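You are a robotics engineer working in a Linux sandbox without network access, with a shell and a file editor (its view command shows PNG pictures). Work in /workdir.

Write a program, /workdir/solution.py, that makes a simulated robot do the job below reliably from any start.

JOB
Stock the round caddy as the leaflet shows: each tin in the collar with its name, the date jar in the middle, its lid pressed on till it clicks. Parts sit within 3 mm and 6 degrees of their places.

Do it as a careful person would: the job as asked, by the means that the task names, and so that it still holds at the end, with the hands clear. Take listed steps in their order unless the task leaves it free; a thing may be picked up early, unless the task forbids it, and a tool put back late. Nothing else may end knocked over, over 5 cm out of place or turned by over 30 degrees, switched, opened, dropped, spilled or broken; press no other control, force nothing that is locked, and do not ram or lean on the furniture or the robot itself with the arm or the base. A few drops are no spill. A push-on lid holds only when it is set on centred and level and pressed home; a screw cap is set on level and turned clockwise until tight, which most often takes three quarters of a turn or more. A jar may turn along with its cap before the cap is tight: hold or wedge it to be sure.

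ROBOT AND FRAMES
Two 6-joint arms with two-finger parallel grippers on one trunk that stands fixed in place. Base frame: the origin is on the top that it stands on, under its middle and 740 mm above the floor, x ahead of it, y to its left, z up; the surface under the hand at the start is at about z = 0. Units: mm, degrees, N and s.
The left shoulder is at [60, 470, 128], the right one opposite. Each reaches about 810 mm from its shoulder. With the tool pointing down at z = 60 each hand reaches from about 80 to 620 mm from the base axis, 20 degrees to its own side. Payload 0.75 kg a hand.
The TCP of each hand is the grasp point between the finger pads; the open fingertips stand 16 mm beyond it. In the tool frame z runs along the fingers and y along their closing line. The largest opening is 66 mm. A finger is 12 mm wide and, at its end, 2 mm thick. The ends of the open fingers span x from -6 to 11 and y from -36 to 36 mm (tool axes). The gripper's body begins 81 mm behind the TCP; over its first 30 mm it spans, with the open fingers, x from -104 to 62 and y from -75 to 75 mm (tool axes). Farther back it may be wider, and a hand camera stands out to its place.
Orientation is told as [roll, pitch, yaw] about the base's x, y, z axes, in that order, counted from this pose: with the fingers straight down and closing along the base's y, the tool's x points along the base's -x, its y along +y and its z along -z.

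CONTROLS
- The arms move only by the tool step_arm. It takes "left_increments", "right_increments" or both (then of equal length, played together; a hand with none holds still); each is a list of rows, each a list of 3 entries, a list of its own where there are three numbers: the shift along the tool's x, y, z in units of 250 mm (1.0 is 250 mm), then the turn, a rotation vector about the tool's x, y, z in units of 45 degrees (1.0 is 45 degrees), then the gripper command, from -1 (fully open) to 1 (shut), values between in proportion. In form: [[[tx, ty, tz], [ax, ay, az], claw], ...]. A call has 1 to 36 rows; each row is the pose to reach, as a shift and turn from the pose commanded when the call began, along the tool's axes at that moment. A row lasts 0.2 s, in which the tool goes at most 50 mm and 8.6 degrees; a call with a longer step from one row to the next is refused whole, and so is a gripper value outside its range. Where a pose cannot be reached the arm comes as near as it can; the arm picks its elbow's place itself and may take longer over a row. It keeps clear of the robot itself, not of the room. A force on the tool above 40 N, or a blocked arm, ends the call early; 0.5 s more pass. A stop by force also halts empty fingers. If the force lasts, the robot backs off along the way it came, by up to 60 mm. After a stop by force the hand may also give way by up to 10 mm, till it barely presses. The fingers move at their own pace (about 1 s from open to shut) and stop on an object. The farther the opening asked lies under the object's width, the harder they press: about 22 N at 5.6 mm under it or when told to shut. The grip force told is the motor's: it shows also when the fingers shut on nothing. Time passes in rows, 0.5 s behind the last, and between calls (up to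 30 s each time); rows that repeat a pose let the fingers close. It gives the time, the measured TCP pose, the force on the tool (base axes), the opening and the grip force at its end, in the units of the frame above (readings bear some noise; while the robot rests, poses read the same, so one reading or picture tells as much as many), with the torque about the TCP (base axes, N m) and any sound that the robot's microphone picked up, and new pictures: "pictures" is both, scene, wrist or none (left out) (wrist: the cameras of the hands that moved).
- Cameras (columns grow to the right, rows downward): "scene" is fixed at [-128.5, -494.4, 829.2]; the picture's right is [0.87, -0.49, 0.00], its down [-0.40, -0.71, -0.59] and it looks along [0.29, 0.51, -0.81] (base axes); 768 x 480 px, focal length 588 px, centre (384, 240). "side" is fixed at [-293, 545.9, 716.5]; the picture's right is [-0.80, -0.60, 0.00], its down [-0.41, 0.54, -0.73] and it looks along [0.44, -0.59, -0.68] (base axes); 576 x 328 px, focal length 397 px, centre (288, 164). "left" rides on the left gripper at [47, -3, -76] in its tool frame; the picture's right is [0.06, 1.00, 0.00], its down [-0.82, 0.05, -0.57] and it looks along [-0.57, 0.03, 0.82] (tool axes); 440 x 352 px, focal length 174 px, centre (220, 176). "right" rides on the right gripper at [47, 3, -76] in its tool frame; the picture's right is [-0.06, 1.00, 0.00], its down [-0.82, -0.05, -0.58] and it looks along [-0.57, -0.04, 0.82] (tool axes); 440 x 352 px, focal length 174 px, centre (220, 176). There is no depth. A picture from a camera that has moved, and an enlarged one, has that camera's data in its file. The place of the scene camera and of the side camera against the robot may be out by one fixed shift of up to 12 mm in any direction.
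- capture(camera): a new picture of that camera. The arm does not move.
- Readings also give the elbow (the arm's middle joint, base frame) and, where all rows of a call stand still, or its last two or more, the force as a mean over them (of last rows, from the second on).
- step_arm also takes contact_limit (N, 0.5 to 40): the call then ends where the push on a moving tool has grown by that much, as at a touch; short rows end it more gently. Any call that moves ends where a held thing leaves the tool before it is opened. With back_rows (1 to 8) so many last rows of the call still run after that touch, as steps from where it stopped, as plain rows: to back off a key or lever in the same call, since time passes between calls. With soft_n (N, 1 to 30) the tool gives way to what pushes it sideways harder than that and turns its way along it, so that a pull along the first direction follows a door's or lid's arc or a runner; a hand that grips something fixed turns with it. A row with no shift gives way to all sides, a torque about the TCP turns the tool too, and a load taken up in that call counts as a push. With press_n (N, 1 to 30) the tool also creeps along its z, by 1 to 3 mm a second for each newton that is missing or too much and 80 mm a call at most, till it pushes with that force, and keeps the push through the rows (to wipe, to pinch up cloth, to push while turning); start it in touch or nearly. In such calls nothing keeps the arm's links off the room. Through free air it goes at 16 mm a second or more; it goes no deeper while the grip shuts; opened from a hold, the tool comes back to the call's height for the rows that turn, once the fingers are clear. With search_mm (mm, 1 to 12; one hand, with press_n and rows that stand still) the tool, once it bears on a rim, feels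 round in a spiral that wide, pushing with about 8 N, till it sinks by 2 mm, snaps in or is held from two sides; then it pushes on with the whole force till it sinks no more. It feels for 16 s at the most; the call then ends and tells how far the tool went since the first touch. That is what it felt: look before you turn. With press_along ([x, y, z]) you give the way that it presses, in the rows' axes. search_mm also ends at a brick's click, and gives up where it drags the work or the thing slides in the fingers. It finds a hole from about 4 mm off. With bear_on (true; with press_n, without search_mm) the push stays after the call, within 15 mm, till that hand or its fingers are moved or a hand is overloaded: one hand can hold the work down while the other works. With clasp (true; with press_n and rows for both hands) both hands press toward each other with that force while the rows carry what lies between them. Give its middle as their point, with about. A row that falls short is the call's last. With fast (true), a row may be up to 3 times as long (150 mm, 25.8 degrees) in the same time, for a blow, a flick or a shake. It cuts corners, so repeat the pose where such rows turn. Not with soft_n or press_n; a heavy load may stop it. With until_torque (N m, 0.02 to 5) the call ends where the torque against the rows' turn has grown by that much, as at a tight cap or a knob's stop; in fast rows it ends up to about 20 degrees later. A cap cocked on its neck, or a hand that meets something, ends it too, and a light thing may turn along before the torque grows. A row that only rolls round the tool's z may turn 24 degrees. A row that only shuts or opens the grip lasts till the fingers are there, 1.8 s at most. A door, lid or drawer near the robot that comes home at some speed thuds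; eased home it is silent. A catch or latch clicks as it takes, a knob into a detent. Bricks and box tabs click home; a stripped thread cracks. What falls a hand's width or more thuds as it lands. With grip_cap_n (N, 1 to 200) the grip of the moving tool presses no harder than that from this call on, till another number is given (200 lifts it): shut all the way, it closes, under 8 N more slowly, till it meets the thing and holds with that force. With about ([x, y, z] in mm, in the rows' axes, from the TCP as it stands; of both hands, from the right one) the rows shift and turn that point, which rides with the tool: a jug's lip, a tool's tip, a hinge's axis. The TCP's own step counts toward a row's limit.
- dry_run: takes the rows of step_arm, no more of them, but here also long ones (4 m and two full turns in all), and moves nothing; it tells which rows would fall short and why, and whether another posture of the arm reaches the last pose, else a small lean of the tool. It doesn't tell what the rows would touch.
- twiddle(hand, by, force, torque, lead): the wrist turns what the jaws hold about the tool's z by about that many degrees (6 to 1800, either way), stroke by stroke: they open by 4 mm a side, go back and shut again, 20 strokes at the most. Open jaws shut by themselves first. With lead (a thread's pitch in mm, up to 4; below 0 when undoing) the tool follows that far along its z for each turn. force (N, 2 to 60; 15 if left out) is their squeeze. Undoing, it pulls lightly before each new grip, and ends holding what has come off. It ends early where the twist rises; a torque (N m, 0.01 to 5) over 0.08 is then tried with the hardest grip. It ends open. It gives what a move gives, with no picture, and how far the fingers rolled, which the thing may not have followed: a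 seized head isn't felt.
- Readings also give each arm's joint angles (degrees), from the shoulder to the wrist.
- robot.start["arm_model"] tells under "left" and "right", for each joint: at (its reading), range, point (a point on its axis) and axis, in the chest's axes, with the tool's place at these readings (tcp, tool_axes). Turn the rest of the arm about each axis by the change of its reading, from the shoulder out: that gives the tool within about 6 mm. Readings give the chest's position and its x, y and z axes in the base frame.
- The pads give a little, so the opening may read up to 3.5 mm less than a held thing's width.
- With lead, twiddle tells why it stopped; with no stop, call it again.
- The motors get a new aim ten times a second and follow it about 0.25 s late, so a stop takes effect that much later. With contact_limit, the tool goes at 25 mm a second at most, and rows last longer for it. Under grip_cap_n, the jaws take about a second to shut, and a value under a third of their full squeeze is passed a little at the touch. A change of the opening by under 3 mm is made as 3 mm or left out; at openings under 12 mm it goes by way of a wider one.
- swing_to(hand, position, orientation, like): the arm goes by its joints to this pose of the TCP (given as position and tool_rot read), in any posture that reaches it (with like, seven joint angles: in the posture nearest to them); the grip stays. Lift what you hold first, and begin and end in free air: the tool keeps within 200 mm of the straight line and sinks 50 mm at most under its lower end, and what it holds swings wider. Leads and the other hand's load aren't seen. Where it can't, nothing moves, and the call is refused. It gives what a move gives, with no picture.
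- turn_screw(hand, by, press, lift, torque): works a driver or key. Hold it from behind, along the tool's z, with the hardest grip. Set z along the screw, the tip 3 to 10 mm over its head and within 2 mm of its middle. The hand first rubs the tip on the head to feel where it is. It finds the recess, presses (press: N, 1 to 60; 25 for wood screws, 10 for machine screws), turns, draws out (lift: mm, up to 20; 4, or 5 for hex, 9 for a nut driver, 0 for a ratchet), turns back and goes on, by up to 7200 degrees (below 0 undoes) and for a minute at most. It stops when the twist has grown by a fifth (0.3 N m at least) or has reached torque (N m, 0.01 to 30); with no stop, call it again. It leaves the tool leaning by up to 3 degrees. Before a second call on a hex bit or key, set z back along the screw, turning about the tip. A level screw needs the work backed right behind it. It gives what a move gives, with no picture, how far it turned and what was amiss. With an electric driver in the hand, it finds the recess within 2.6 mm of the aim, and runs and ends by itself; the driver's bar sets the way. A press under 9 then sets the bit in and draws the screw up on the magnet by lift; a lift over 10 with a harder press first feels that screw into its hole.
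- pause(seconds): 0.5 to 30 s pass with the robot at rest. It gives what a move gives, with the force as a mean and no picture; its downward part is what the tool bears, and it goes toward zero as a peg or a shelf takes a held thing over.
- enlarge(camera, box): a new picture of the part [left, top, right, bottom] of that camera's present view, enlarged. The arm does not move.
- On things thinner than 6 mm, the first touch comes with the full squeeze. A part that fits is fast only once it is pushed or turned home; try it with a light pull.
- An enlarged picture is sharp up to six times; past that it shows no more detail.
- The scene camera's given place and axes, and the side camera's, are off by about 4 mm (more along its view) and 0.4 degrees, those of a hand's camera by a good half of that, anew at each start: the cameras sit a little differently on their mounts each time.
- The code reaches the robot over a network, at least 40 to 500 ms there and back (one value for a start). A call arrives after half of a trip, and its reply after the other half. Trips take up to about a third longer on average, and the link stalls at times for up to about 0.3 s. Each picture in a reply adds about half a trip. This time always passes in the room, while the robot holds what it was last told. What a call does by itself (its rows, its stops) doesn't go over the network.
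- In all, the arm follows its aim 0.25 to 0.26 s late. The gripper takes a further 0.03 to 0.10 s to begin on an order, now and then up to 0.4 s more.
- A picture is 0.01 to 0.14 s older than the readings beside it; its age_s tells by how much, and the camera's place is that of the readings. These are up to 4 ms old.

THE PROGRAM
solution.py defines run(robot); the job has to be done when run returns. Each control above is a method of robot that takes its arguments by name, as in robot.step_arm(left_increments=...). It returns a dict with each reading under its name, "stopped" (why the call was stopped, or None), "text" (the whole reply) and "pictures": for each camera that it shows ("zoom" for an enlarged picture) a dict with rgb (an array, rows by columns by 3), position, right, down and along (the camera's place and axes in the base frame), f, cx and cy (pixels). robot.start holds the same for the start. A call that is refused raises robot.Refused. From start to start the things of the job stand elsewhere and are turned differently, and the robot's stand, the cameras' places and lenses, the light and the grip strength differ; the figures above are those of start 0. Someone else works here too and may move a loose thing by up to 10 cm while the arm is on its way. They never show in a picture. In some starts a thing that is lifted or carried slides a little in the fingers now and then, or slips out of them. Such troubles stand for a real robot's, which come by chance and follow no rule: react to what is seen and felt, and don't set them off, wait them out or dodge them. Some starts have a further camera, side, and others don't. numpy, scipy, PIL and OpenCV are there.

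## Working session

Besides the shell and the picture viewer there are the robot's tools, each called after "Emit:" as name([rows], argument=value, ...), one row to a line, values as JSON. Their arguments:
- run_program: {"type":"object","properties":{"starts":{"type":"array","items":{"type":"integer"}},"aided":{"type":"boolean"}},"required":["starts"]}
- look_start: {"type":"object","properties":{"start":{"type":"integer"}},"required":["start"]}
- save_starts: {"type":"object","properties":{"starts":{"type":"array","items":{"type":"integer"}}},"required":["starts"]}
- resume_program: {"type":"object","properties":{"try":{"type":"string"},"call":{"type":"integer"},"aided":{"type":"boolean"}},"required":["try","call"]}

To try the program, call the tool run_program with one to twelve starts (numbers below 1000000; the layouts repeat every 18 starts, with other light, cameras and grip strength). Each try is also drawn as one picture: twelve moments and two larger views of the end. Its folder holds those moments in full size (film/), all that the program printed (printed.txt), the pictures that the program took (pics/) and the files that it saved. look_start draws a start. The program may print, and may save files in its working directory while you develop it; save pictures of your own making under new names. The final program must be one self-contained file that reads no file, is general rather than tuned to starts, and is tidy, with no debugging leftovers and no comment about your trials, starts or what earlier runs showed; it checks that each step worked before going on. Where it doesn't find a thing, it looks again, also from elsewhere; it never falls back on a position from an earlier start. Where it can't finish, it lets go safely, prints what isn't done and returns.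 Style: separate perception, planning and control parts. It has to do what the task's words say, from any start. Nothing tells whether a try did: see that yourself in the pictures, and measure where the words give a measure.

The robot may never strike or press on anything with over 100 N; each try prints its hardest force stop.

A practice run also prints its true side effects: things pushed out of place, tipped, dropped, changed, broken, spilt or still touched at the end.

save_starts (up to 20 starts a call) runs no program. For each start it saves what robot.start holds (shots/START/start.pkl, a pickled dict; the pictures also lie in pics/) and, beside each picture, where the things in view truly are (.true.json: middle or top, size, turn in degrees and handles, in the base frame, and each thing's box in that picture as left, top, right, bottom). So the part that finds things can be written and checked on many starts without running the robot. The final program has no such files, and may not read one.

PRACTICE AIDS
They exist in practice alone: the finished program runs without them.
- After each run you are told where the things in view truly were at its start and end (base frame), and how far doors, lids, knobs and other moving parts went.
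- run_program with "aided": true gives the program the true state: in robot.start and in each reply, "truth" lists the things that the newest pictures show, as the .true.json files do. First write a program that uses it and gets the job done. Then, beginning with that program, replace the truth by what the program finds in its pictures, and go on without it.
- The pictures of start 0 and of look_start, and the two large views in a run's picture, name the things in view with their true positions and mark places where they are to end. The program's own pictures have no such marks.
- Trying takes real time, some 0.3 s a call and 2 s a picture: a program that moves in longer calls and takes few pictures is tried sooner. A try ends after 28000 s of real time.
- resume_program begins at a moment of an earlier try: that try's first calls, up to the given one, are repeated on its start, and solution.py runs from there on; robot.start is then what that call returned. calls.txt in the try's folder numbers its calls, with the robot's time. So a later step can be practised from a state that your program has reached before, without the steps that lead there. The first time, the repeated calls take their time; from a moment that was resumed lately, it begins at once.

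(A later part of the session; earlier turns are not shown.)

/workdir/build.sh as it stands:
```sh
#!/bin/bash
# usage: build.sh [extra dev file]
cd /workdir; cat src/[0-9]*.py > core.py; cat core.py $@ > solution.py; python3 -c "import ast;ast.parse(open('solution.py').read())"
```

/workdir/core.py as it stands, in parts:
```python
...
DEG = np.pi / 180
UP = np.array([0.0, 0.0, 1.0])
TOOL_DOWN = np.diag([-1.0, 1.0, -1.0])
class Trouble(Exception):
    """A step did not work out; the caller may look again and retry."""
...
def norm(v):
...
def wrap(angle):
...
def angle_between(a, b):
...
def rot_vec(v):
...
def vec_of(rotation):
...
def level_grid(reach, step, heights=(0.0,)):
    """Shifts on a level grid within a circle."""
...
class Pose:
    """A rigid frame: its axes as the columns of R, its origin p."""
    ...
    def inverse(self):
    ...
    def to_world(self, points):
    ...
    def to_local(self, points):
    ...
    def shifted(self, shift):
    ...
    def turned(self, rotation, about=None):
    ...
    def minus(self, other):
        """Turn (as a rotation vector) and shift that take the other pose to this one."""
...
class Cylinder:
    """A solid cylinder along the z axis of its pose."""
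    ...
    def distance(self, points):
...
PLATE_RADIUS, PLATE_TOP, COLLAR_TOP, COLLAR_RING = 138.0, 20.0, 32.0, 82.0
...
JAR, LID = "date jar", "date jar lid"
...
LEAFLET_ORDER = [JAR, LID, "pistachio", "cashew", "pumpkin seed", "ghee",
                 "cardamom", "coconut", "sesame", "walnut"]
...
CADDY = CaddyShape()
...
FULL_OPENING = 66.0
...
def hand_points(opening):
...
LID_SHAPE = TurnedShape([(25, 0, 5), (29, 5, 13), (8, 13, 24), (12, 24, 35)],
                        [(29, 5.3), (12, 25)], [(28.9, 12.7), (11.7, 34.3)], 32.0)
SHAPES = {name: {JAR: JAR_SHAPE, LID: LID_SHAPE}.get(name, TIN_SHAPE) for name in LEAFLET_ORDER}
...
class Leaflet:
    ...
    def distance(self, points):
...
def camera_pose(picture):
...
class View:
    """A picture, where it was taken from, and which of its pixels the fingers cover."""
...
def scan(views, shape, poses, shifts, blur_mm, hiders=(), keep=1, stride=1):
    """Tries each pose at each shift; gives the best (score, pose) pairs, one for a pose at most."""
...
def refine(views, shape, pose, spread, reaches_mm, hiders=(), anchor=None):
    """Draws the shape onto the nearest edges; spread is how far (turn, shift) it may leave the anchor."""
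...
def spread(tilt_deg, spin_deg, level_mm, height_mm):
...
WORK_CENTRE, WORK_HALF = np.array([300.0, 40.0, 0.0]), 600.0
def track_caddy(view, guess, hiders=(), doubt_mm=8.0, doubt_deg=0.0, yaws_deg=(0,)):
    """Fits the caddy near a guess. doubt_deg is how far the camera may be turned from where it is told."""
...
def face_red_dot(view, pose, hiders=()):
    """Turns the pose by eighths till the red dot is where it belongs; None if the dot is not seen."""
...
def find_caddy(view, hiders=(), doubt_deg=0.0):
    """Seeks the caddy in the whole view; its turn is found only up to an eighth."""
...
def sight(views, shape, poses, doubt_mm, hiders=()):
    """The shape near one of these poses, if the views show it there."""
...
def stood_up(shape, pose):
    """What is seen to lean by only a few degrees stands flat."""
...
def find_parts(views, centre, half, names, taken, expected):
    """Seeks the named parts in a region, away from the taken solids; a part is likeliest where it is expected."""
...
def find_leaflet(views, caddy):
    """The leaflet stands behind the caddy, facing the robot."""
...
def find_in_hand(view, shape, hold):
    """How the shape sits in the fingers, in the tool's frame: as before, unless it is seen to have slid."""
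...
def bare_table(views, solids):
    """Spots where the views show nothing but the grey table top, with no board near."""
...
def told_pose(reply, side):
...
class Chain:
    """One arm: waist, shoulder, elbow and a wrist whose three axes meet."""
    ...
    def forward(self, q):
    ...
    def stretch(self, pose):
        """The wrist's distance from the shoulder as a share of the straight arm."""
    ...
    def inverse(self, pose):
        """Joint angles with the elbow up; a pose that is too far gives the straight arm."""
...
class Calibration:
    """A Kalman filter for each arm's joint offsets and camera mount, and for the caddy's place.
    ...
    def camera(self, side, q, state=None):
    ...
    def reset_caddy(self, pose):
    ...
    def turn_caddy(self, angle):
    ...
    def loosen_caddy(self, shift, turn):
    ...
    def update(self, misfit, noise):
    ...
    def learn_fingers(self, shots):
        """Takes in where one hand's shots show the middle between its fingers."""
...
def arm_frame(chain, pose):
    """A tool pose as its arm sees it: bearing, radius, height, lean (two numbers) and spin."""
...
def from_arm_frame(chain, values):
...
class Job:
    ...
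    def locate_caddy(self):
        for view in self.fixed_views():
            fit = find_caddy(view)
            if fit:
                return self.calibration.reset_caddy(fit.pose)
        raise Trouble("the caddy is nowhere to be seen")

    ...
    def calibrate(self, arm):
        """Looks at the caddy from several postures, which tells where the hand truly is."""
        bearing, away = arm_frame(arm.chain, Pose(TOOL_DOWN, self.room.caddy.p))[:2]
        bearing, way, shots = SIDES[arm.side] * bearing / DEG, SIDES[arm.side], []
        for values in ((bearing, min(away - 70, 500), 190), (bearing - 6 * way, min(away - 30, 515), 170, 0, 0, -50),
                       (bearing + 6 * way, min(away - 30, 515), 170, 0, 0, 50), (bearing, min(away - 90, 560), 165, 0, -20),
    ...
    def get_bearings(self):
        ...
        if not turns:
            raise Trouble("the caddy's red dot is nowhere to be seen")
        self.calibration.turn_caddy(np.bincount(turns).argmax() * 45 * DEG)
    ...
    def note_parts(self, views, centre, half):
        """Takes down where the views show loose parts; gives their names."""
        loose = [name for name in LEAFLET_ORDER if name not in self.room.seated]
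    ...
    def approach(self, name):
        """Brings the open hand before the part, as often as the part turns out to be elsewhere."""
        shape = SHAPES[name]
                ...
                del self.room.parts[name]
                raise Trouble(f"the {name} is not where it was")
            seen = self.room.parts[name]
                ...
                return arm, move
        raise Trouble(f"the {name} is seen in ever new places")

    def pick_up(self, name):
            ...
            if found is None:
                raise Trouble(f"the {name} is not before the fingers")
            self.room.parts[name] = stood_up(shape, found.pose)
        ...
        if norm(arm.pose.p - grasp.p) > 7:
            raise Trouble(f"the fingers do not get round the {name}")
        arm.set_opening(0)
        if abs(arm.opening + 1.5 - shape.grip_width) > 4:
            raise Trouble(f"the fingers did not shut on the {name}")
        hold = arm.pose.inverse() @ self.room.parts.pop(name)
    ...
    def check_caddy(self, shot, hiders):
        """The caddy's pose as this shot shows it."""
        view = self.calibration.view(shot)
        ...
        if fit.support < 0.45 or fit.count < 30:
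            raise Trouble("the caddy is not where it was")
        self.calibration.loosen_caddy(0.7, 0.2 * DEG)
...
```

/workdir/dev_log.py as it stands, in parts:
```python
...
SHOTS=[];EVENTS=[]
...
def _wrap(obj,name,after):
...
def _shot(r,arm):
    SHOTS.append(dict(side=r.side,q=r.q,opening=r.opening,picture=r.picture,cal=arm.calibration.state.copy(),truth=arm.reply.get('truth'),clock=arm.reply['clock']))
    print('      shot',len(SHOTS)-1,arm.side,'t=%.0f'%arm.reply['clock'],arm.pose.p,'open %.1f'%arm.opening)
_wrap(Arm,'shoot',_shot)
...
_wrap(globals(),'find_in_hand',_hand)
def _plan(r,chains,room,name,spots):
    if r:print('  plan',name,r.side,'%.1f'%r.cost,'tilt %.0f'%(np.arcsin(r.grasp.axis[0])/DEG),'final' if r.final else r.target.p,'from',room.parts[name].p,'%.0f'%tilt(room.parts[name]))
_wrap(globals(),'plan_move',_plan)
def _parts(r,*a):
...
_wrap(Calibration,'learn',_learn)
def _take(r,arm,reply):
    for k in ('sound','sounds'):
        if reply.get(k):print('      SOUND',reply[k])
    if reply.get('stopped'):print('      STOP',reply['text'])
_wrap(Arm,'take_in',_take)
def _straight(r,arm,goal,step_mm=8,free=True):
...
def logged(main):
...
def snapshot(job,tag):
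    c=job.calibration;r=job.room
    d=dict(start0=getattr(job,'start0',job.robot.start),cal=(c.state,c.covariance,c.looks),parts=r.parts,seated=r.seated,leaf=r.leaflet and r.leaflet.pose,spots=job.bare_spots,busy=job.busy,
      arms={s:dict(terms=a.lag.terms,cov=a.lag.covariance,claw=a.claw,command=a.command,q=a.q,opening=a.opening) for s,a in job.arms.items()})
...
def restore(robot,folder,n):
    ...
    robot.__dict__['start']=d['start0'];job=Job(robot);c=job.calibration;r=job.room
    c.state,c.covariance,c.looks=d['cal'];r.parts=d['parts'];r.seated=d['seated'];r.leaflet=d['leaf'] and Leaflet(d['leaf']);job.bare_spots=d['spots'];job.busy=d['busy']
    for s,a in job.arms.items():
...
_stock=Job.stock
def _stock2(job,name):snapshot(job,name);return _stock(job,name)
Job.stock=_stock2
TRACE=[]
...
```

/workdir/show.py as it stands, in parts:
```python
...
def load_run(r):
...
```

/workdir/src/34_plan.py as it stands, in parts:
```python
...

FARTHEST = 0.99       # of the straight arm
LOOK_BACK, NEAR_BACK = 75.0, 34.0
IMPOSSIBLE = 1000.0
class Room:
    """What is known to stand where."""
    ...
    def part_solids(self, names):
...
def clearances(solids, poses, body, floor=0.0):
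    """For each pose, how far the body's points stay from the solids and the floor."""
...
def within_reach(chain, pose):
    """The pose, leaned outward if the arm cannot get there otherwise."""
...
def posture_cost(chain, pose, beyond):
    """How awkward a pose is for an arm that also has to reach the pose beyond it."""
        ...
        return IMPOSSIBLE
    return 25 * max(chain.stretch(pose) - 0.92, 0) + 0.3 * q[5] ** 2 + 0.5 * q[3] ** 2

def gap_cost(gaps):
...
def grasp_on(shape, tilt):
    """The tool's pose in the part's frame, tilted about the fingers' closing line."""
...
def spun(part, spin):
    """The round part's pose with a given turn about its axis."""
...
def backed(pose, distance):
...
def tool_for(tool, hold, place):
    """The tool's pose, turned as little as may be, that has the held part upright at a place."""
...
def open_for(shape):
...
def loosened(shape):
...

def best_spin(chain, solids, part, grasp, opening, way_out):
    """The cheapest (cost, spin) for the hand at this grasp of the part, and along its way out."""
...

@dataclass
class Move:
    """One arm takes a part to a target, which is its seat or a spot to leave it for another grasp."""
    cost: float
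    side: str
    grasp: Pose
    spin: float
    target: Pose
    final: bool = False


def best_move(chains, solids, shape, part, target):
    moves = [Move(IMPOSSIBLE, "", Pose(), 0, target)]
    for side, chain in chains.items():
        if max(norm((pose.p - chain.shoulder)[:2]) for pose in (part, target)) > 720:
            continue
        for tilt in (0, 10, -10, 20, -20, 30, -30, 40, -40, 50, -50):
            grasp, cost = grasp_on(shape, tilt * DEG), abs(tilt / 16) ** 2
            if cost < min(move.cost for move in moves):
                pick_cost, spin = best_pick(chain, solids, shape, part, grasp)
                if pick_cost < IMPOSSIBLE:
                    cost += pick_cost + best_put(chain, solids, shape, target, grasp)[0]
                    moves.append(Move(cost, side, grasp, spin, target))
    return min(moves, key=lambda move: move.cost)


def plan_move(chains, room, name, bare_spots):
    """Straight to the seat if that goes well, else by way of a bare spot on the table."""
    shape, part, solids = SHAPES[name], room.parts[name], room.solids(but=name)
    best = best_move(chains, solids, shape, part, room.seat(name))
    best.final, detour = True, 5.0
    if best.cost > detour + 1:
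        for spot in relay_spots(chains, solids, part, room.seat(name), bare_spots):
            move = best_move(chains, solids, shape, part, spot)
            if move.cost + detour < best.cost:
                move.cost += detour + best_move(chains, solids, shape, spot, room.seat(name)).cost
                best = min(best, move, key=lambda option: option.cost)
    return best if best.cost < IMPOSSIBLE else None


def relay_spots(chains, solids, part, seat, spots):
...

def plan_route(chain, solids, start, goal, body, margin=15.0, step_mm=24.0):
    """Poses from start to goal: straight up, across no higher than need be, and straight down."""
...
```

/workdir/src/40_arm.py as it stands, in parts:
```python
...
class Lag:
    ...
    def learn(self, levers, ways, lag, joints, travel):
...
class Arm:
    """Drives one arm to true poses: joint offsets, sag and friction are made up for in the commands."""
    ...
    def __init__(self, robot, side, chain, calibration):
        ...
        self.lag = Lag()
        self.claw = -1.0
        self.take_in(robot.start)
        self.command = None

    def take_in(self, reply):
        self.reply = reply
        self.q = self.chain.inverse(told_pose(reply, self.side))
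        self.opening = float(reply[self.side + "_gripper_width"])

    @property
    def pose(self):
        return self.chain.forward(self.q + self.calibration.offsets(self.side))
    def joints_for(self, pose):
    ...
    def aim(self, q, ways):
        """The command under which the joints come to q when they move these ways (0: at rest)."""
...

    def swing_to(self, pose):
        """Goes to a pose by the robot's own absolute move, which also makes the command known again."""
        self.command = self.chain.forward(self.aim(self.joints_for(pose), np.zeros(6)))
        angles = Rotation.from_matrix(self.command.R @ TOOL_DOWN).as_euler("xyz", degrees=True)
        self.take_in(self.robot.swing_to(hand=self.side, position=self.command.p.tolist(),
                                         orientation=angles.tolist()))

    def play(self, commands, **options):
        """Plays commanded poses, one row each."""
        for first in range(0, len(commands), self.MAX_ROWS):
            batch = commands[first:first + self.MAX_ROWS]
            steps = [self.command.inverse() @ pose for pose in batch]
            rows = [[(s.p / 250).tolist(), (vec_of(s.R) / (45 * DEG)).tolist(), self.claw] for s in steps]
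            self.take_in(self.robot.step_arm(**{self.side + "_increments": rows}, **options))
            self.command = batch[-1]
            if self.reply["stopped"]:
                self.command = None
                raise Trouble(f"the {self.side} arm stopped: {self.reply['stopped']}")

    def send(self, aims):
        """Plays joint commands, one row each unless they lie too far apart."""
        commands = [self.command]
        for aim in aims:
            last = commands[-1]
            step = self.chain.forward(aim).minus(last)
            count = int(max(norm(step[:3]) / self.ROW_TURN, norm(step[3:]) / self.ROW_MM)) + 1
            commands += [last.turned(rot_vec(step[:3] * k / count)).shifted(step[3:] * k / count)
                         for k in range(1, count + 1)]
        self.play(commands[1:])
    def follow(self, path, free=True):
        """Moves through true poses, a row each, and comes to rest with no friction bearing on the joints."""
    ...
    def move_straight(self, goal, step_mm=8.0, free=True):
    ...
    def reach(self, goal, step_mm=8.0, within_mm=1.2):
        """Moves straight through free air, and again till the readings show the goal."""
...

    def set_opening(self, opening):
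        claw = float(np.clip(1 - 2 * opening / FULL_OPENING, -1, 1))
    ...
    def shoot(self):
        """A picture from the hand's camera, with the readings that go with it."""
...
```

```bash
cd /workdir; cat > t_stiff.py <<'EOF'
from show import *
for r in ('014_start18','014_start21','014_start30'):
    d,cal=load_run(r)
    for side in('left','right'):
        ch=cal.chains[side];T=[t for t in d['trace'] if t['side']==side]
        s=np.array([ch.stretch(ch.forward(t['q'])) for t in T]);F=np.array([norm(t['F']) for t in T]);o=np.argsort(-s)[:8]
        print(r,side,np.round(s[o],3).tolist(),np.round(F[o]).tolist())
ch=cal.chains['right'];q=np.array([62.8,51.9,30.4,-2.8,73,14.8])*DEG;print(ch.stretch(ch.forward(q)),ch.crook/DEG,ch.upper,ch.fore,ch.hand)
EOF
python3 t_stiff.py; grep -h "TEXT" runs/01[1-3]*/log.txt | cut -c1-420 | head; grep -rh "out of reach" runs/01[0-2]*/calls.txt | head -3 | cut -c1-500; tail -5 runs/014_start30/calls.txt | cut -c1-300
```

```text
014_start18 left [0.937, 0.937, 0.901, 0.901, 0.879, 0.879, 0.877, 0.877] [23.0, 22.0, 16.0, 19.0, 18.0, 14.0, 2.0, 3.0]
014_start18 right [0.935, 0.935, 0.904, 0.904, 0.902, 0.902, 0.884, 0.884] [5.0, 2.0, 8.0, 17.0, 4.0, 5.0, 3.0, 2.0]
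014_start21 left [0.937, 0.937, 0.917, 0.917, 0.916, 0.915, 0.905, 0.904] [12.0, 13.0, 8.0, 9.0, 15.0, 15.0, 12.0, 7.0]
014_start21 right [0.939, 0.938, 0.937, 0.937, 0.937, 0.936, 0.916, 0.915] [20.0, 20.0, 9.0, 10.0, 24.0, 26.0, 16.0, 11.0]
014_start30 left [0.903, 0.903, 0.876, 0.876, 0.868, 0.868, 0.854, 0.854] [6.0, 6.0, 3.0, 3.0, 7.0, 12.0, 12.0, 13.0]
014_start30 right [0.969, 0.969, 0.969, 0.968, 0.967, 0.967, 0.951, 0.951] [21.0, 17.0, 15.0, 21.0, 14.0, 12.0, 2.0, 1.0]
0.9860400207101069 11.229330511400292 305.9028603985259 300.0091165281482 199.7272890718742
138 384.9 s step_arm
139 386.5 s step_arm
140 388.9 s step_arm
141 389.6 s step_arm
142 394.3 s step_arm
```

```bash
cd /workdir; grep -rh -i "out of reach" runs/0*/log.txt runs/0*/printed.txt 2>/dev/null | cut -c1-600 | head -6; cat t_plan.py; cat sv.py
```

```text
[191.6, 367.0, 62.8] [0.6, 0.7, 9.4] [0.02, 0.32, -0.19] [5.4, -23.2, 0.0, 152.2, 30.2, 63.9, -9.5] ["left hand out of reach, approached as far as the arm can: row 1 (row 1: the arm would meet the robot's body; short by 3.0 mm and 0.0 degrees)", "left joints allow a turn about the tool's z of: [80.0, 0.0]"]
[191.4, 367.0, 62.6] [0.0, 1.3, 9.2] [0.01, 0.3, -0.19] [5.4, -23.2, 0.0, 152.2, 30.2, 63.9, -9.5] ["left hand out of reach, approached as far as the arm can: row 1 (row 1: the arm would meet the robot's body; short by 3.0 mm and 0.0 degrees)", "left joints allow a turn about the tool's z of: [80.0, 0.0]"]
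from t_fit import *
for s,P in pickle.load(open('parts.pkl','rb')):
    if sys.argv[1:] and str(s) not in sys.argv[1:]:continue
    d,cal,views=load_survey(s);t0=time.time();chains=cal.chains
    room=Room(chains,cal);room.parts={n:Pose(*p) for n,p in P.items()};room.leaflet=find_leaflet(views,cal.caddy())
    spots=bare_table(views,room.fixed+[room.leaflet])
    o=[]
    for n in LEAFLET_ORDER:
        for k in range(3):
            m=plan_move(chains,room,n,spots)
            if m is None:o.append(n+' NONE');break
            o.append('%s:%s%.1f t%d%s'%(n[-4:],m.side[0].upper(),m.cost,round(angle_between(m.grasp.axis,-UP)/DEG),'' if m.final else '>(%d,%d)'%tuple(m.target.p[:2])))
            room.parts[n]=m.target
            if m.final:break
        room.seated.add(n);room.parts.pop(n)
    print(s%18,'yaw %d'%(cal.caddy().yaw/DEG),' '.join(o),len(spots),round(time.time()-t0,1))
print(chains['left'].low/DEG,chains['left'].high/DEG,chains['left'].crook/DEG)
import pickle,sys,numpy as np,cv2
from core import *
from PIL import Image
np.set_printoptions(precision=2,suppress=True,linewidth=200)
SURVEYS={3:'runs/005_start3',**{s:f'runs/008_start{s}' for s in (18,19,20,22,23,24,28,30,32,33)}}
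def load_survey(s):
    d=pickle.load(open(SURVEYS[s]+'/survey.pkl','rb'));st=d['start']
    chains={k:Chain(st,k) for k in('left','right')}
    mounts={k:told_pose(st,k).inverse()@camera_pose(st['pictures'][k]) for k in chains}
    cal=Calibration(chains,mounts);cal.state,cal.covariance=d['cal']
    views=[]
    for v in d['views']:
        view=View(v['pic'],cal.camera(v['side'],v['q']))
        tool=chains[v['side']].forward(v['q']+cal.offsets(v['side']))
        for sd in(-1,1):view.cover(tool.to_world(finger_points(sd,v['opening'])))
        view.side=v['side'];view.tool=tool;view.truth=v['truth'];views.append(view)
    return d,cal,views
def sheet(ims,cols,out):
    h=max(i.shape[0] for i in ims);w=max(i.shape[1] for i in ims)
    M=np.zeros((h*((len(ims)+cols-1)//cols),w*cols,3),np.uint8)
    for k,i in enumerate(ims):M[k//cols*h:k//cols*h+i.shape[0],k%cols*w:k%cols*w+i.shape[1]]=np.clip(i,0,255)
    Image.fromarray(M).save(out)
if __name__=='__main__':
    d,cal,views=load_survey(int(sys.argv[1]))
    sheet([v.rgb for v in views[5:11]+views[16:22]],4,'v/a.png')
    print(d['start']['truth'])
```

```bash
cd /workdir; python3 - <<'EOF'
import re
p='src/34_plan.py';s=open(p).read()
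a=s.index('def best_spin(');b=s.index('def plan_route(')
new='''@dataclass
class Move:
    """One arm takes a part to a target, which is its seat or a spot to leave it for another grasp."""
    cost: float
    side: str
    grasp: Pose
    spin: float
    target: Pose
    final: bool = False


class Planner:
    """Chooses the arm, the grasp and the hand's turn for a part."""
    DETOUR = 5.0  # the cost of setting a part down and taking it anew

    def __init__(self, chains, room):
        self.chains, self.room = chains, room
        self.bare_spots = np.zeros((0, 3))
        self.shunned = []  # tool poses that have not worked out

    def best_spin(self, chain, solids, part, grasp, opening, way_out):
        """The cheapest (cost, spin) for the hand at this grasp of the part, and along its way out."""
        spins = np.arange(0, 360, 7.5) * DEG
        poses = [spun(part, spin) @ grasp for spin in spins]
        costs = np.array([posture_cost(chain, pose, way_out(pose, 1)) for pose in poses])
        able = np.nonzero(costs < IMPOSSIBLE)[0]
        if len(able):
            path = [way_out(poses[k], share) for k in able for share in (0, 0.33, 0.67, 1)]
            costs[able] += gap_cost(clearances(solids, path, hand_points(opening)).reshape(-1, 4).min(1))
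        for failed in self.shunned:
            if norm(failed.p - poses[0].p) < 15:
                costs[able] += [4.0 * (norm(poses[k].minus(failed)[:3]) < 18 * DEG) for k in able]
        return costs.min(), spins[costs.argmin()]

    def best_pick(self, chain, solids, shape, part, grasp):
        return self.best_spin(chain, solids, part, grasp, open_for(shape),
                              lambda pose, share: backed(pose, 40 * share))

    def best_put(self, chain, solids, shape, target, grasp):
        return self.best_spin(chain, solids, target, grasp, loosened(shape),
                              lambda pose, share: pose.shifted(42 * share * UP))

    def best_move(self, solids, shape, part, target):
        moves = [Move(IMPOSSIBLE, "", Pose(), 0, target)]
        for side, chain in self.chains.items():
            if max(norm((pose.p - chain.shoulder)[:2]) for pose in (part, target)) > 720:
                continue
            for tilt in (0, 10, -10, 20, -20, 30, -30, 40, -40, 50, -50):
                grasp, cost = grasp_on(shape, tilt * DEG), abs(tilt / 16) ** 2
                if cost < min(move.cost for move in moves):
                    pick_cost, spin = self.best_pick(chain, solids, shape, part, grasp)
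                    if pick_cost < IMPOSSIBLE:
                        cost += pick_cost + self.best_put(chain, solids, shape, target, grasp)[0]
                        moves.append(Move(cost, side, grasp, spin, target))
        return min(moves, key=lambda move: move.cost)

    def plan_move(self, name):
        """Straight to the seat if that goes well, else by way of a bare spot on the table."""
        shape, part, seat = SHAPES[name], self.room.parts[name], self.room.seat(name)
        solids = self.room.solids(but=name)
        best = self.best_move(solids, shape, part, seat)
        best.final = True
        if best.cost > self.DETOUR + 1:
            for spot in self.relay_spots(solids, part, seat):
                move = self.best_move(solids, shape, part, spot)
                if move.cost + self.DETOUR < best.cost:
                    move.cost += self.DETOUR + self.best_move(solids, shape, spot, seat).cost
                    best = min(best, move, key=lambda option: option.cost)
        if best.cost >= IMPOSSIBLE:
            raise Trouble(f"there is no way to take the {name}")
        return best

    def relay_spots(self, solids, part, seat):
        """Roomy spots that both the arm nearest to the part and the arm nearest to the seat reach well."""
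        spots = self.bare_spots
        if not len(spots):
            return []
        room = np.min([solid.distance(spots + 15 * UP) for solid in solids], 0)
        costs = 6 * np.maximum(85 - room, 0) + np.where(room < 42, IMPOSSIBLE * 10, 0)
        for end in (part, seat):
            shoulder = self.chains[self.nearest_side(end.p)].shoulder
            costs += 3 * np.maximum(np.linalg.norm((spots - shoulder)[:, :2], axis=1) - 480, 0)
            costs += 0.3 * np.linalg.norm(spots - end.p, axis=1)
        chosen = []
        while len(chosen) < 3 and costs.min() < IMPOSSIBLE * 10:
            chosen.append(Pose(p=spots[costs.argmin()]))
            costs[np.linalg.norm(spots - chosen[-1].p, axis=1) < 70] = np.inf
        return chosen

    def nearest_side(self, point):
        return min(self.chains, key=lambda side: norm(self.chains[side].shoulder - point))


'''
s=s[:a]+new+s[b:]
s=s.replace('FARTHEST = 0.99       # of the straight arm','FARTHEST = 0.972  # of the straight arm; beyond it the joints\' friction reads as a large force')
s=s.replace('return 25 * max(chain.stretch(pose) - 0.92, 0)','return 35 * max(chain.stretch(pose) - 0.91, 0)')
open(p,'w').write(s)

p='src/40_arm.py';s=open(p).read()
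s=s.replace('''        self.claw = -1.0
        self.take_in(robot.start)
        self.command = None
''','''        self.claw = -1.0
        self.sounds = []
        self.take_in(robot.start)
        self.command = told_pose(robot.start, side)
''')
s=s.replace('''        self.opening = float(reply[self.side + "_gripper_width"])
''','''        self.opening = float(reply[self.side + "_gripper_width"])
        if reply.get("heard"):
            self.sounds.append(str(reply["heard"]))
''')
a=s.index('    def swing_to(');b=s.index('    def send(')
s=s[:a]+'''    def swing_to(self, pose):
        """Goes to a pose by the robot's own absolute move, which also makes the command known again."""
        command = self.chain.forward(self.aim(self.joints_for(pose), np.zeros(6)))
        angles = Rotation.from_matrix(command.R @ TOOL_DOWN).as_euler("xyz", degrees=True)
        self.command = command
        self.call(self.robot.swing_to, hand=self.side, position=command.p.tolist(), orientation=angles.tolist())

    def play(self, commands, **options):
        """Plays commanded poses, one row each."""
        for first in range(0, len(commands), self.MAX_ROWS):
            batch = commands[first:first + self.MAX_ROWS]
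            steps = [self.command.inverse() @ pose for pose in batch]
            rows = [[(s.p / 250).tolist(), (vec_of(s.R) / (45 * DEG)).tolist(), self.claw] for s in steps]
            self.command = batch[-1]
            self.call(self.robot.step_arm, **{self.side + "_increments": rows}, **options)

    def call(self, control, **arguments):
        """Calls on the robot; a call that is refused, stopped or falls short is a trouble."""
        try:
            self.take_in(control(**arguments))
            fault = self.reply["stopped"] or "out of reach" * ("out of reach" in self.reply["text"])
        except self.robot.Refused as refusal:
            fault = f"refused: {refusal}"
        if fault:
            self.command = told_pose(self.reply, self.side)
            raise Trouble(f"the {self.side} arm did not finish its move ({fault})")

'''+s[b:]
s=s.replace('''    def set_opening(self''','''    def press(self, most_n=31.0, step_mm=3.0):
        """Pushes straight down, harder step by step, till something snaps home; then eases off."""
        start, level = self.command, self.pose
        command = start
        while not self.heard_snap and self.reply[self.side + "_force"][2] < most_n and norm(command.p - start.p) < 70:
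            command = command.shifted(-step_mm * UP).turned(rot_vec(0.7 * level.minus(self.pose)[:3]))
            self.play([command] * 2)
        self.send([self.chain.inverse(start)] * 3)

    @property
    def heard_snap(self):
        return any(word in sound for sound in self.sounds for word in ("snap", "click"))

    def set_opening(self''')
open(p,'w').write(s)
EOF
cat > src/50_job.py <<'EOF'

# ======================================================================================
# Control: the job
# ======================================================================================

SIDES = {"left": -1, "right": 1}  # the way each arm's bearing counts toward the middle
PARKED = (-15, 230, 215)
# Inward bearing (degrees), radius and height of the hand for looking the table over.
SURVEY = [(62, 420, 215), (40, 440, 215), (15, 400, 215), (12, 290, 215), (45, 300, 215),
          (76, 290, 215), (78, 175, 215), (38, 175, 215), (-4, 175, 215)]
TRIES = 10


@dataclass
class Load:
    """A part in the fingers."""
    name: str
    move: Move
    hold: Pose  # the part in the tool's frame

    @property
    def shape(self):
        return SHAPES[self.name]


class Job:
    def __init__(self, robot):
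        self.robot, start = robot, robot.start
        chains = {side: Chain(start, side) for side in SIDES}
        mounts = {side: told_pose(start, side).inverse() @ camera_pose(start["pictures"][side]) for side in SIDES}
        self.calibration = Calibration(chains, mounts)
        self.arms = {side: Arm(robot, side, chains[side], self.calibration) for side in SIDES}
        self.room = Room(chains, self.calibration)
        self.planner = Planner(chains, self.room)
        self.arm = None   # the arm at work; the other one is parked
        self.load = None

    # ---- getting about ----

    def station(self, bearing, radius, height, lean_x=0, lean_y=0, spin=0):
        values = [SIDES[self.arm.side] * bearing * DEG, radius, height, lean_x * DEG, lean_y * DEG, spin * DEG]
        return within_reach(self.arm.chain, from_arm_frame(self.arm.chain, values))

    def bearing_of(self, point):
        """Inward bearing (degrees) and radius of a point, from the working arm's shoulder."""
        bearing, radius = arm_frame(self.arm.chain, Pose(TOOL_DOWN, point))[:2]
        return SIDES[self.arm.side] * bearing / DEG, radius

    def travel(self, goal):
        arm, body = self.arm, hand_points(self.arm.opening)
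        if self.load:
            body = np.vstack([body, self.load.hold.to_world(self.load.shape.skin)])
        arm.follow(plan_route(arm.chain, self.room.solids(), arm.pose, goal, body))

    def use(self, side):
        """Turns to the arm of this side, once the other one is out of its way."""
        if self.arm and self.arm.side != side:
            self.park()
        self.arm = self.arms[side]
        return self.arm

    def park(self):
        self.travel(self.station(*PARKED))

    def look_from(self, stations):
        shots = []
        for values in stations:
            self.travel(self.station(*values))
            shots.append(self.arm.shoot())
        return shots

    # ---- getting to know the table ----

    def fixed_views(self):
        names = [name for name in ("scene", "side") if name in self.robot.start["pictures"]]
        yield from (View(self.robot.start["pictures"][name]) for name in names)
        yield from (View(self.robot.capture(camera=name)["pictures"][name]) for name in names)

    def locate_caddy(self):
        for view in self.fixed_views():
            fit = find_caddy(view)
            if fit:
                return self.calibration.reset_caddy(fit.pose)
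        raise Trouble("the caddy is nowhere to be seen")

    def learn_from(self, shot, doubt_mm):
        view, caddy = self.calibration.view(shot), self.room.caddy
        if self.calibration.looks[shot.side]:
            fit = track_caddy(view, caddy, (), doubt_mm, 0, (-3, 0, 3))
        else:
            fit = track_caddy(view, caddy, (), 40, 5, np.arange(-9, 10, 3))
        if fit:
            self.calibration.learn(shot.side, shot.q, view.pose, fit)

    def calibrate(self):
        """Looks at the caddy from several postures, which tells where the hand truly is."""
        (bearing, away), way, shots = self.bearing_of(self.room.caddy.p), SIDES[self.arm.side], []
        for values in ((bearing, min(away - 70, 500), 190), (bearing - 6 * way, min(away - 30, 515), 170, 0, 0, -50),
                       (bearing + 6 * way, min(away - 30, 515), 170, 0, 0, 50), (bearing, min(away - 90, 560), 165, 0, -20),
                       (bearing, min(away - 10, 470), 180, 12, 12)):
            shots += self.look_from([values])
            self.learn_from(shots[-1], 16)
        if self.calibration.looks[self.arm.side] < 3:
            raise Trouble(f"the {self.arm.side} hand's camera does not make out the caddy")
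        return shots

    def survey(self):
        return self.look_from([values + (0, 8) for values in SURVEY])

    def get_bearings(self):
        for self.arm in self.arms.values():
            self.arm.swing_to(self.arm.pose.shifted(10 * UP))
            self.park()
        self.locate_caddy()
        shots = []
        for side in SIDES:
            self.use(side)
            shots += self.calibrate()
            shots += self.survey()
            self.calibration.learn_fingers(shots[-len(SURVEY):])
        views = [self.calibration.view(shot) for shot in shots]
        turns = [round(wrap(pose.yaw - self.room.caddy.yaw) / (45 * DEG)) % 8
                 for pose in (face_red_dot(view, self.room.caddy) for view in views) if pose]
        if not turns:
            raise Trouble("the caddy's red dot is nowhere to be seen")
        self.calibration.turn_caddy(np.bincount(turns).argmax() * 45 * DEG)
        self.room.leaflet = find_leaflet(views, self.room.caddy)
        self.note_parts(views, WORK_CENTRE, (360, 600))
        self.planner.bare_spots = bare_table(views, self.room.fixed)

    def note_parts(self, views, centre, half):
        """Takes down where the views show loose parts; gives their names."""
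        loose = [name for name in LEAFLET_ORDER if name not in self.room.seated]
        taken = [Cylinder(self.room.caddy, PLATE_RADIUS, 0, 130)] + self.room.fixed
        found = find_parts(views, centre, half, loose, taken, self.room.parts)
        self.room.parts.update(found)
        return set(found)

    def stations_round(self, place):
        bearing, radius = self.bearing_of(place)
        aside = 85 / max(radius, 200) / DEG
        return [(np.clip(bearing + turn, -25, 95), np.clip(radius + out, 175, 500), 205, 0, 8)
                for turn, out in ((0, 20), (-aside, -50), (0, -130), (aside, -50))]

    def search(self, name, place):
        """Looks for a part round a place, and then over the whole table."""
        self.room.parts.pop(name, None)
        self.use(self.planner.nearest_side(place))
        views = [self.calibration.view(shot) for shot in self.look_from(self.stations_round(place))]
        if name in self.note_parts(views, place, (200, 200)):
            return
        for side in sorted(SIDES, key=lambda side: side != self.arm.side):
            self.use(side)
            views += [self.calibration.view(shot) for shot in self.survey()]
            if name in self.note_parts(views, WORK_CENTRE, (360, 600)):
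                return
        raise Trouble(f"the {name} is nowhere to be seen")

    # ---- picking up ----

    def approach(self, name):
        """Brings the open hand before the part, as often as the part turns out to be elsewhere."""
        for _ in range(4):
            move, expected = self.planner.plan_move(name), self.room.parts[name]
            arm = self.use(move.side)
            arm.set_opening(open_for(SHAPES[name]))
            self.travel(within_reach(arm.chain, backed(spun(expected, move.spin) @ move.grasp, LOOK_BACK)))
            if name not in self.note_parts([self.calibration.view(arm.shoot())], expected.p, (170, 170)):
                raise Trouble(f"the {name} is not where it was")
            seen = self.room.parts[name]
            if norm(seen.p - expected.p) < 10 and angle_between(seen.axis, expected.axis) < 8 * DEG:
                return move
        raise Trouble(f"the {name} is seen in ever new places")

    def close_in(self, name, move):
        """Centres the open fingers just before the part; gives the pose for the grasp."""
        arm, shape = self.arm, SHAPES[name]
        for _ in range(3):
            arm.reach(backed(spun(self.room.parts[name], move.spin) @ move.grasp, NEAR_BACK), within_mm=1.6)
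            found = sight([self.calibration.view(arm.shoot())], shape, [self.room.parts[name]], 5)
            if found is None:
                raise Trouble(f"the {name} is not before the fingers")
            self.room.parts[name] = stood_up(shape, found.pose)
            grasp = spun(self.room.parts[name], move.spin) @ move.grasp
            if norm(arm.pose.to_local(grasp.p)[:2] * [0.5, 1]) < 1.5:
                break
        return grasp

    def pick_up(self, name):
        move = self.approach(name)
        arm, grasp = self.arm, self.close_in(name, move)
        self.planner.shunned.append(grasp)
        arm.move_straight(grasp, 5, free=False)
        if norm(arm.pose.p - grasp.p) > 7:
            raise Trouble(f"the fingers do not get round the {name}")
        arm.set_opening(0)
        if abs(arm.opening + 1.5 - SHAPES[name].grip_width) > 4:
            raise Trouble(f"the fingers did not shut on the {name}")
        self.planner.shunned.pop()
        self.load = Load(name, move, arm.pose.inverse() @ self.room.parts.pop(name))
        arm.move_straight(within_reach(arm.chain, arm.pose.shifted(18 * UP)), 5)

    # ---- putting down ----

    def check_hold(self, shot):
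        load = self.load
        found = find_in_hand(self.calibration.view(shot, from_tool=True), load.shape, load.hold)
        if found.agreement < 0.3 or shot.opening < load.shape.grip_width - 12:
            raise Trouble(f"the {load.name} does not sit between the fingers")
        load.hold = found.pose

    def check_caddy(self, shot, hiders):
        """The caddy's pose as this shot shows it."""
        view = self.calibration.view(shot)
        hiders = hiders + self.room.part_solids(self.room.seated)
        start = scan([view], CADDY, [self.room.caddy], level_grid(6, 1.0), 1.0, hiders)[0][1]
        fit = refine([view], CADDY, start, spread(0.4, 0.6, 3, 1.5), (2.5, 2, 1.5, 1.2, 1), hiders)
        if fit.support < 0.45 or fit.count < 30:
            raise Trouble("the caddy is not where it was")
        self.calibration.loosen_caddy(0.7, 0.2 * DEG)
        self.calibration.learn(shot.side, shot.q, view.pose, fit)
        return self.calibration.camera(shot.side, shot.q) @ view.pose.inverse() @ fit.pose

    def line_up(self, height):
        """Brings the held part upright and centred to this height over its seat; gives the seat."""
        arm, load = self.arm, self.load
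        for _ in range(7):
            shot = arm.shoot()
            self.check_hold(shot)
            seat = self.room.seat(load.name, self.check_caddy(shot, load.shape.solids(arm.pose @ load.hold)))
            part = arm.pose @ load.hold
            miss = part.p - seat.p - height * UP
            if norm(miss[:2]) < 0.8 and abs(miss[2]) < 2.5 and angle_between(part.axis, UP) < 1.2 * DEG:
                break
            arm.reach(tool_for(arm.pose, load.hold, seat.p + height * UP), 4, 0.6)
        return seat

    def carry_to(self, target, height):
        arm, load = self.arm, self.load
        cost, spin = self.planner.best_put(arm.chain, self.room.solids(), load.shape, target, load.hold.inverse())
        if cost >= IMPOSSIBLE:
            raise Trouble(f"there is no way to put the {load.name} down")
        self.travel(spun(target.shifted(height * UP), spin) @ load.hold.inverse())

    def lower_onto(self, target):
        """Lowers the held part till it stands; gives how far it stays over the target."""
        arm, hold = self.arm, self.load.hold
        arm.move_straight(tool_for(arm.pose, hold, target.p - 2 * UP), 3, free=False)
        return (arm.pose @ hold).p[2] - target.p[2]

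    def let_go(self, target):
        arm, load = self.arm, self.load
        arm.set_opening(loosened(load.shape))
        self.load, self.room.parts[load.name] = None, target
        arm.move_straight(within_reach(arm.chain, arm.pose.shifted(42 * UP)), 7)

    def set_aside(self, spot):
        self.carry_to(spot, 16)
        self.check_hold(self.arm.shoot())
        self.arm.reach(tool_for(self.arm.pose, self.load.hold, spot.p + 8 * UP), 4)
        self.lower_onto(spot)
        self.let_go(spot)

    def seat_load(self):
        arm, name, shape = self.arm, self.load.name, self.load.shape
        depth = LID_SHAPE.drums[0].high if name == LID else COLLAR_TOP - PLATE_TOP
        self.carry_to(self.room.seat(name), depth + 16)
        seat = self.line_up(depth + 6)
        arm.sounds.clear()
        if self.lower_onto(seat) > 6:
            raise Trouble(f"the {name} does not go down into its place")
        if name == LID:
            arm.press()
            if not arm.heard_snap:
                raise Trouble("the lid does not click")
        self.let_go(seat)
        self.check_seat(name)

    def check_seat(self, name):
        shot, shape = self.arm.shoot(), SHAPES[name]
        seat = self.room.seat(name, self.check_caddy(shot, shape.solids(self.room.seat(name))))
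        found = sight([self.calibration.view(shot)], shape, [seat], 4, self.room.part_solids(self.room.seated))
        self.report(name, found, seat)
        self.room.seated.add(name)
        del self.room.parts[name]

    def report(self, name, found, seat):
        print("   SEAT", name, found and ("%.2f" % found.agreement, found.pose.p - seat.p, "%.1f" % tilt(found.pose)))

    # ---- the whole job ----

    def recover(self, name):
        """Gets the hand clear after a trouble, and finds out how things stand."""
        arm = self.arm
        place = self.room.parts[name].p if name in self.room.parts else arm.pose.p
        if self.load and abs(arm.opening + 1.5 - self.load.shape.grip_width) > 6:
            self.load = None
        if not self.load and arm.opening > 10:
            arm.set_opening(max(arm.opening + 6, FULL_OPENING * (1 - arm.claw) / 2))
        arm.move_straight(within_reach(arm.chain, arm.pose.shifted(20 * UP) if self.load else backed(arm.pose, 40)), free=False)
        arm.swing_to(within_reach(arm.chain, arm.pose.shifted(8 * UP)))
        if not self.load:
            arm.set_opening(FULL_OPENING)
            self.search(name, place * [1, 1, 0])

    def stock(self, name):
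        upset = name not in self.room.parts
        for _ in range(TRIES):
            try:
                if upset:
                    self.recover(name)
                upset = False
                if not self.load:
                    self.pick_up(name)
                self.check_hold(self.arm.shoot())
                if self.load.move.final:
                    return self.seat_load()
                self.set_aside(self.load.move.target)
            except Trouble as trouble:
                print(f"Looking again: {trouble}.")
                upset = True
        raise Trouble(f"the {name} could not be put in its place")
EOF
python3 - <<'EOF'
p='/workdir/dev_log.py';s=open(p).read()
s=s.replace("""def _plan(r,chains,room,name,spots):
""","""def _plan(r,pl,name):
    room=pl.room
""").replace("_wrap(globals(),'plan_move',_plan)","_wrap(Planner,'plan_move',_plan)")
s=s.replace("spots=job.bare_spots,busy=job.busy,","spots=job.planner.bare_spots,busy=job.arm.side,load=job.load and dict(name=job.load.name,hold=job.load.hold,move=dict(vars(job.load.move))),")
s=s.replace("job.bare_spots=d['spots'];job.busy=d['busy']","job.planner.bare_spots=d['spots'];job.arm=job.arms[d['busy']]\n    if d.get('load'):job.load=Load(d['load']['name'],Move(**d['load']['move']),d['load']['hold'])")
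s=s.replace("""    for k in ('sound','sounds'):
        if reply.get(k):print('      SOUND',reply[k])
    if reply.get('stopped'):print('      STOP',reply['text'])
""","""    t=reply.get('truth');t=t['things'] if isinstance(t,dict) else t
    for x in t or []:
        o=TRUE.get(x['name']);TRUE[x['name']]=x
        if o and x['name'].replace(' tin','')!=HELD[0] and (norm(np.subtract(o['centre'],x['centre']))>3.5 or abs(o['tilt']-x['tilt'])>4):print('      MOVED',x['name'],o['centre'],o['yaw'],o['tilt'],'->',x['centre'],x['yaw'],x['tilt'])
""").replace("def _take(","TRUE={};HELD=[None]\ndef _take(")
s=s.replace("""    print('      shot',len(SHOTS)-1,arm.side,'t=%.0f'%arm.reply['clock'],arm.pose.p,'open %.1f'%arm.opening)""",
"""    x=TRUE.get(str(HELD[0])+' tin') or TRUE.get(HELD[0])
    print('      shot',len(SHOTS)-1,arm.side,'t=%.0f'%arm.reply['clock'],arm.pose.p,'open %.1f'%arm.opening,'true',x and (x['centre'],x['yaw'],x['tilt']))""")
s=s.replace("def _stock2(job,name):snapshot(job,name);","def _stock2(job,name):HELD[0]=name;snapshot(job,name);")
s+='''
_recover=Job.recover
def _recover2(job,name):snapshot(job,'recover');return _recover(job,name)
Job.recover=_recover2
def _lower(r,job,t):print('   lowered',(job.arm.pose@job.load.hold).p-t.p)
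_wrap(Job,'lower_onto',_lower)
_press=Arm.press
def _press2(arm,*a):
    n=len(TRACE);_press(arm,*a);print('   PRESS',arm.sounds,[t['F'].round().tolist() for t in TRACE[n:]])
Arm.press=_press2
'''
open(p,'w').write(s)
EOF
cat > dev_a.py <<'EOF'
def main(robot):
    job=Job(robot);job.get_bearings()
    for n in LEAFLET_ORDER: job.stock(n)
    job.park();snapshot(job,'end')
run=logged(main)
EOF
./build.sh dev_log.py dev_a.py
sed -i 's/spots=bare_table(views,room.fixed+\[room.leaflet\])/pl=Planner(chains,room);spots=pl.bare_spots=bare_table(views,room.fixed+[room.leaflet])/; s/m=plan_move(chains,room,n,spots)/m=pl.plan_move(n)/' t_plan.py; python3 t_plan.py 2>&1 | tail -14
```

```text
3 yaw -96  jar:R0.4 t10  lid:R0.4 t10 chio:L1.0 t10 shew:L6.2 t0>(110,70) shew:R1.2 t10 seed:R0.1 t0 ghee:L2.6 t20 amom:R0.7 t0 onut:L0.7 t10 same:L2.1 t10 lnut:L6.4 t30 2690 3.8
0 yaw 0  jar:R0.0 t0  lid:R0.0 t0 chio:L2.7 t20 shew:L0.6 t0 seed:R1.5 t0 ghee:L0.9 t0 amom:R0.2 t0 onut:L3.1 t20 same:L0.4 t0 lnut:R1.5 t0 2196 1.9
1 yaw 0  jar:R1.6 t20  lid:R1.6 t20 chio:L0.1 t0 shew:L0.6 t0 seed:R5.3 t0>(120,70) seed:L0.2 t0 ghee:L1.5 t10 amom:R0.7 t0 onut:L2.6 t10 same:L0.3 t0 lnut:R2.6 t20 2969 2.3
2 yaw 0  jar:R2.5 t20  lid:R3.9 t30 chio:L0.1 t0 shew:L0.6 t0 seed:L2.0 t10 ghee:L0.1 t0 amom:R0.9 t10 onut:L1.0 t10 same:L0.3 t0 lnut:L1.6 t0 2783 1.8
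4 yaw 0  jar:R1.6 t20  lid:R1.8 t20 chio:L0.1 t0 shew:L0.6 t0 seed:R5.3 t0>(110,-70) seed:L0.3 t0 ghee:L1.5 t10 amom:R0.9 t10 onut:L2.2 t0 same:L0.3 t0 lnut:R2.6 t20 2919 2.3
5 yaw -176  jar:R1.6 t20  lid:R1.6 t20 chio:L2.4 t10 shew:L2.5 t10 seed:R0.5 t0 ghee:L0.1 t0 amom:R5.5 t0>(120,70) amom:L0.2 t0 onut:L1.0 t10 same:L0.2 t0 lnut:R3.2 t20 3152 2.1
6 yaw 0  jar:R0.1 t0  lid:R0.4 t10 chio:L0.1 t0 shew:L0.7 t0 seed:R4.1 t20 ghee:L2.1 t10 amom:R0.1 t0 onut:L3.7 t20 same:L1.2 t0 lnut:R1.4 t0 2761 1.8
10 yaw 0  jar:R1.5 t10  lid:R1.6 t20 chio:L0.1 t0 shew:L0.6 t0 seed:R6.1 t0>(140,0) seed:L1.1 t10 ghee:L6.4 t20 amom:R0.5 t0 onut:L3.1 t20 same:L0.3 t0 lnut:R2.2 t10 2970 2.9
12 yaw -1  jar:R5.4 t10>(120,60)  jar:L0.0 t0  lid:R5.0 t0>(160,0)  lid:L0.0 t0 chio:L0.1 t0 shew:L0.4 t0 seed:L2.6 t20 ghee:L0.1 t0 amom:R5.1 t30 onut:L0.7 t0 same:L0.3 t0 lnut:L1.8 t10 2730 2.5
14 yaw 5  jar:L4.8 t30  lid:R5.0 t0>(160,0)  lid:L0.0 t0 chio:L0.1 t0 shew:L0.5 t0 seed:R5.2 t0>(160,0) seed:L0.2 t0 ghee:L0.1 t0 amom:R5.1 t30 onut:L2.2 t20 same:L0.3 t0 lnut:L2.2 t10 2679 2.3
15 yaw 1  jar:R0.0 t0  lid:R0.0 t0 chio:L0.1 t0 shew:L0.9 t0 seed:R0.6 t0 ghee:L5.7 t0>(100,-60) ghee:R0.6 t0 amom:R0.7 t10 onut:L5.3 t0>(100,-60) onut:R0.2 t0 same:L2.3 t20 lnut:R1.5 t10 2294 4.0
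[-175. -104.    2. -175. -105. -175.] [175.  70. 178. 175. 126. 175.] 11.230582843765909
```

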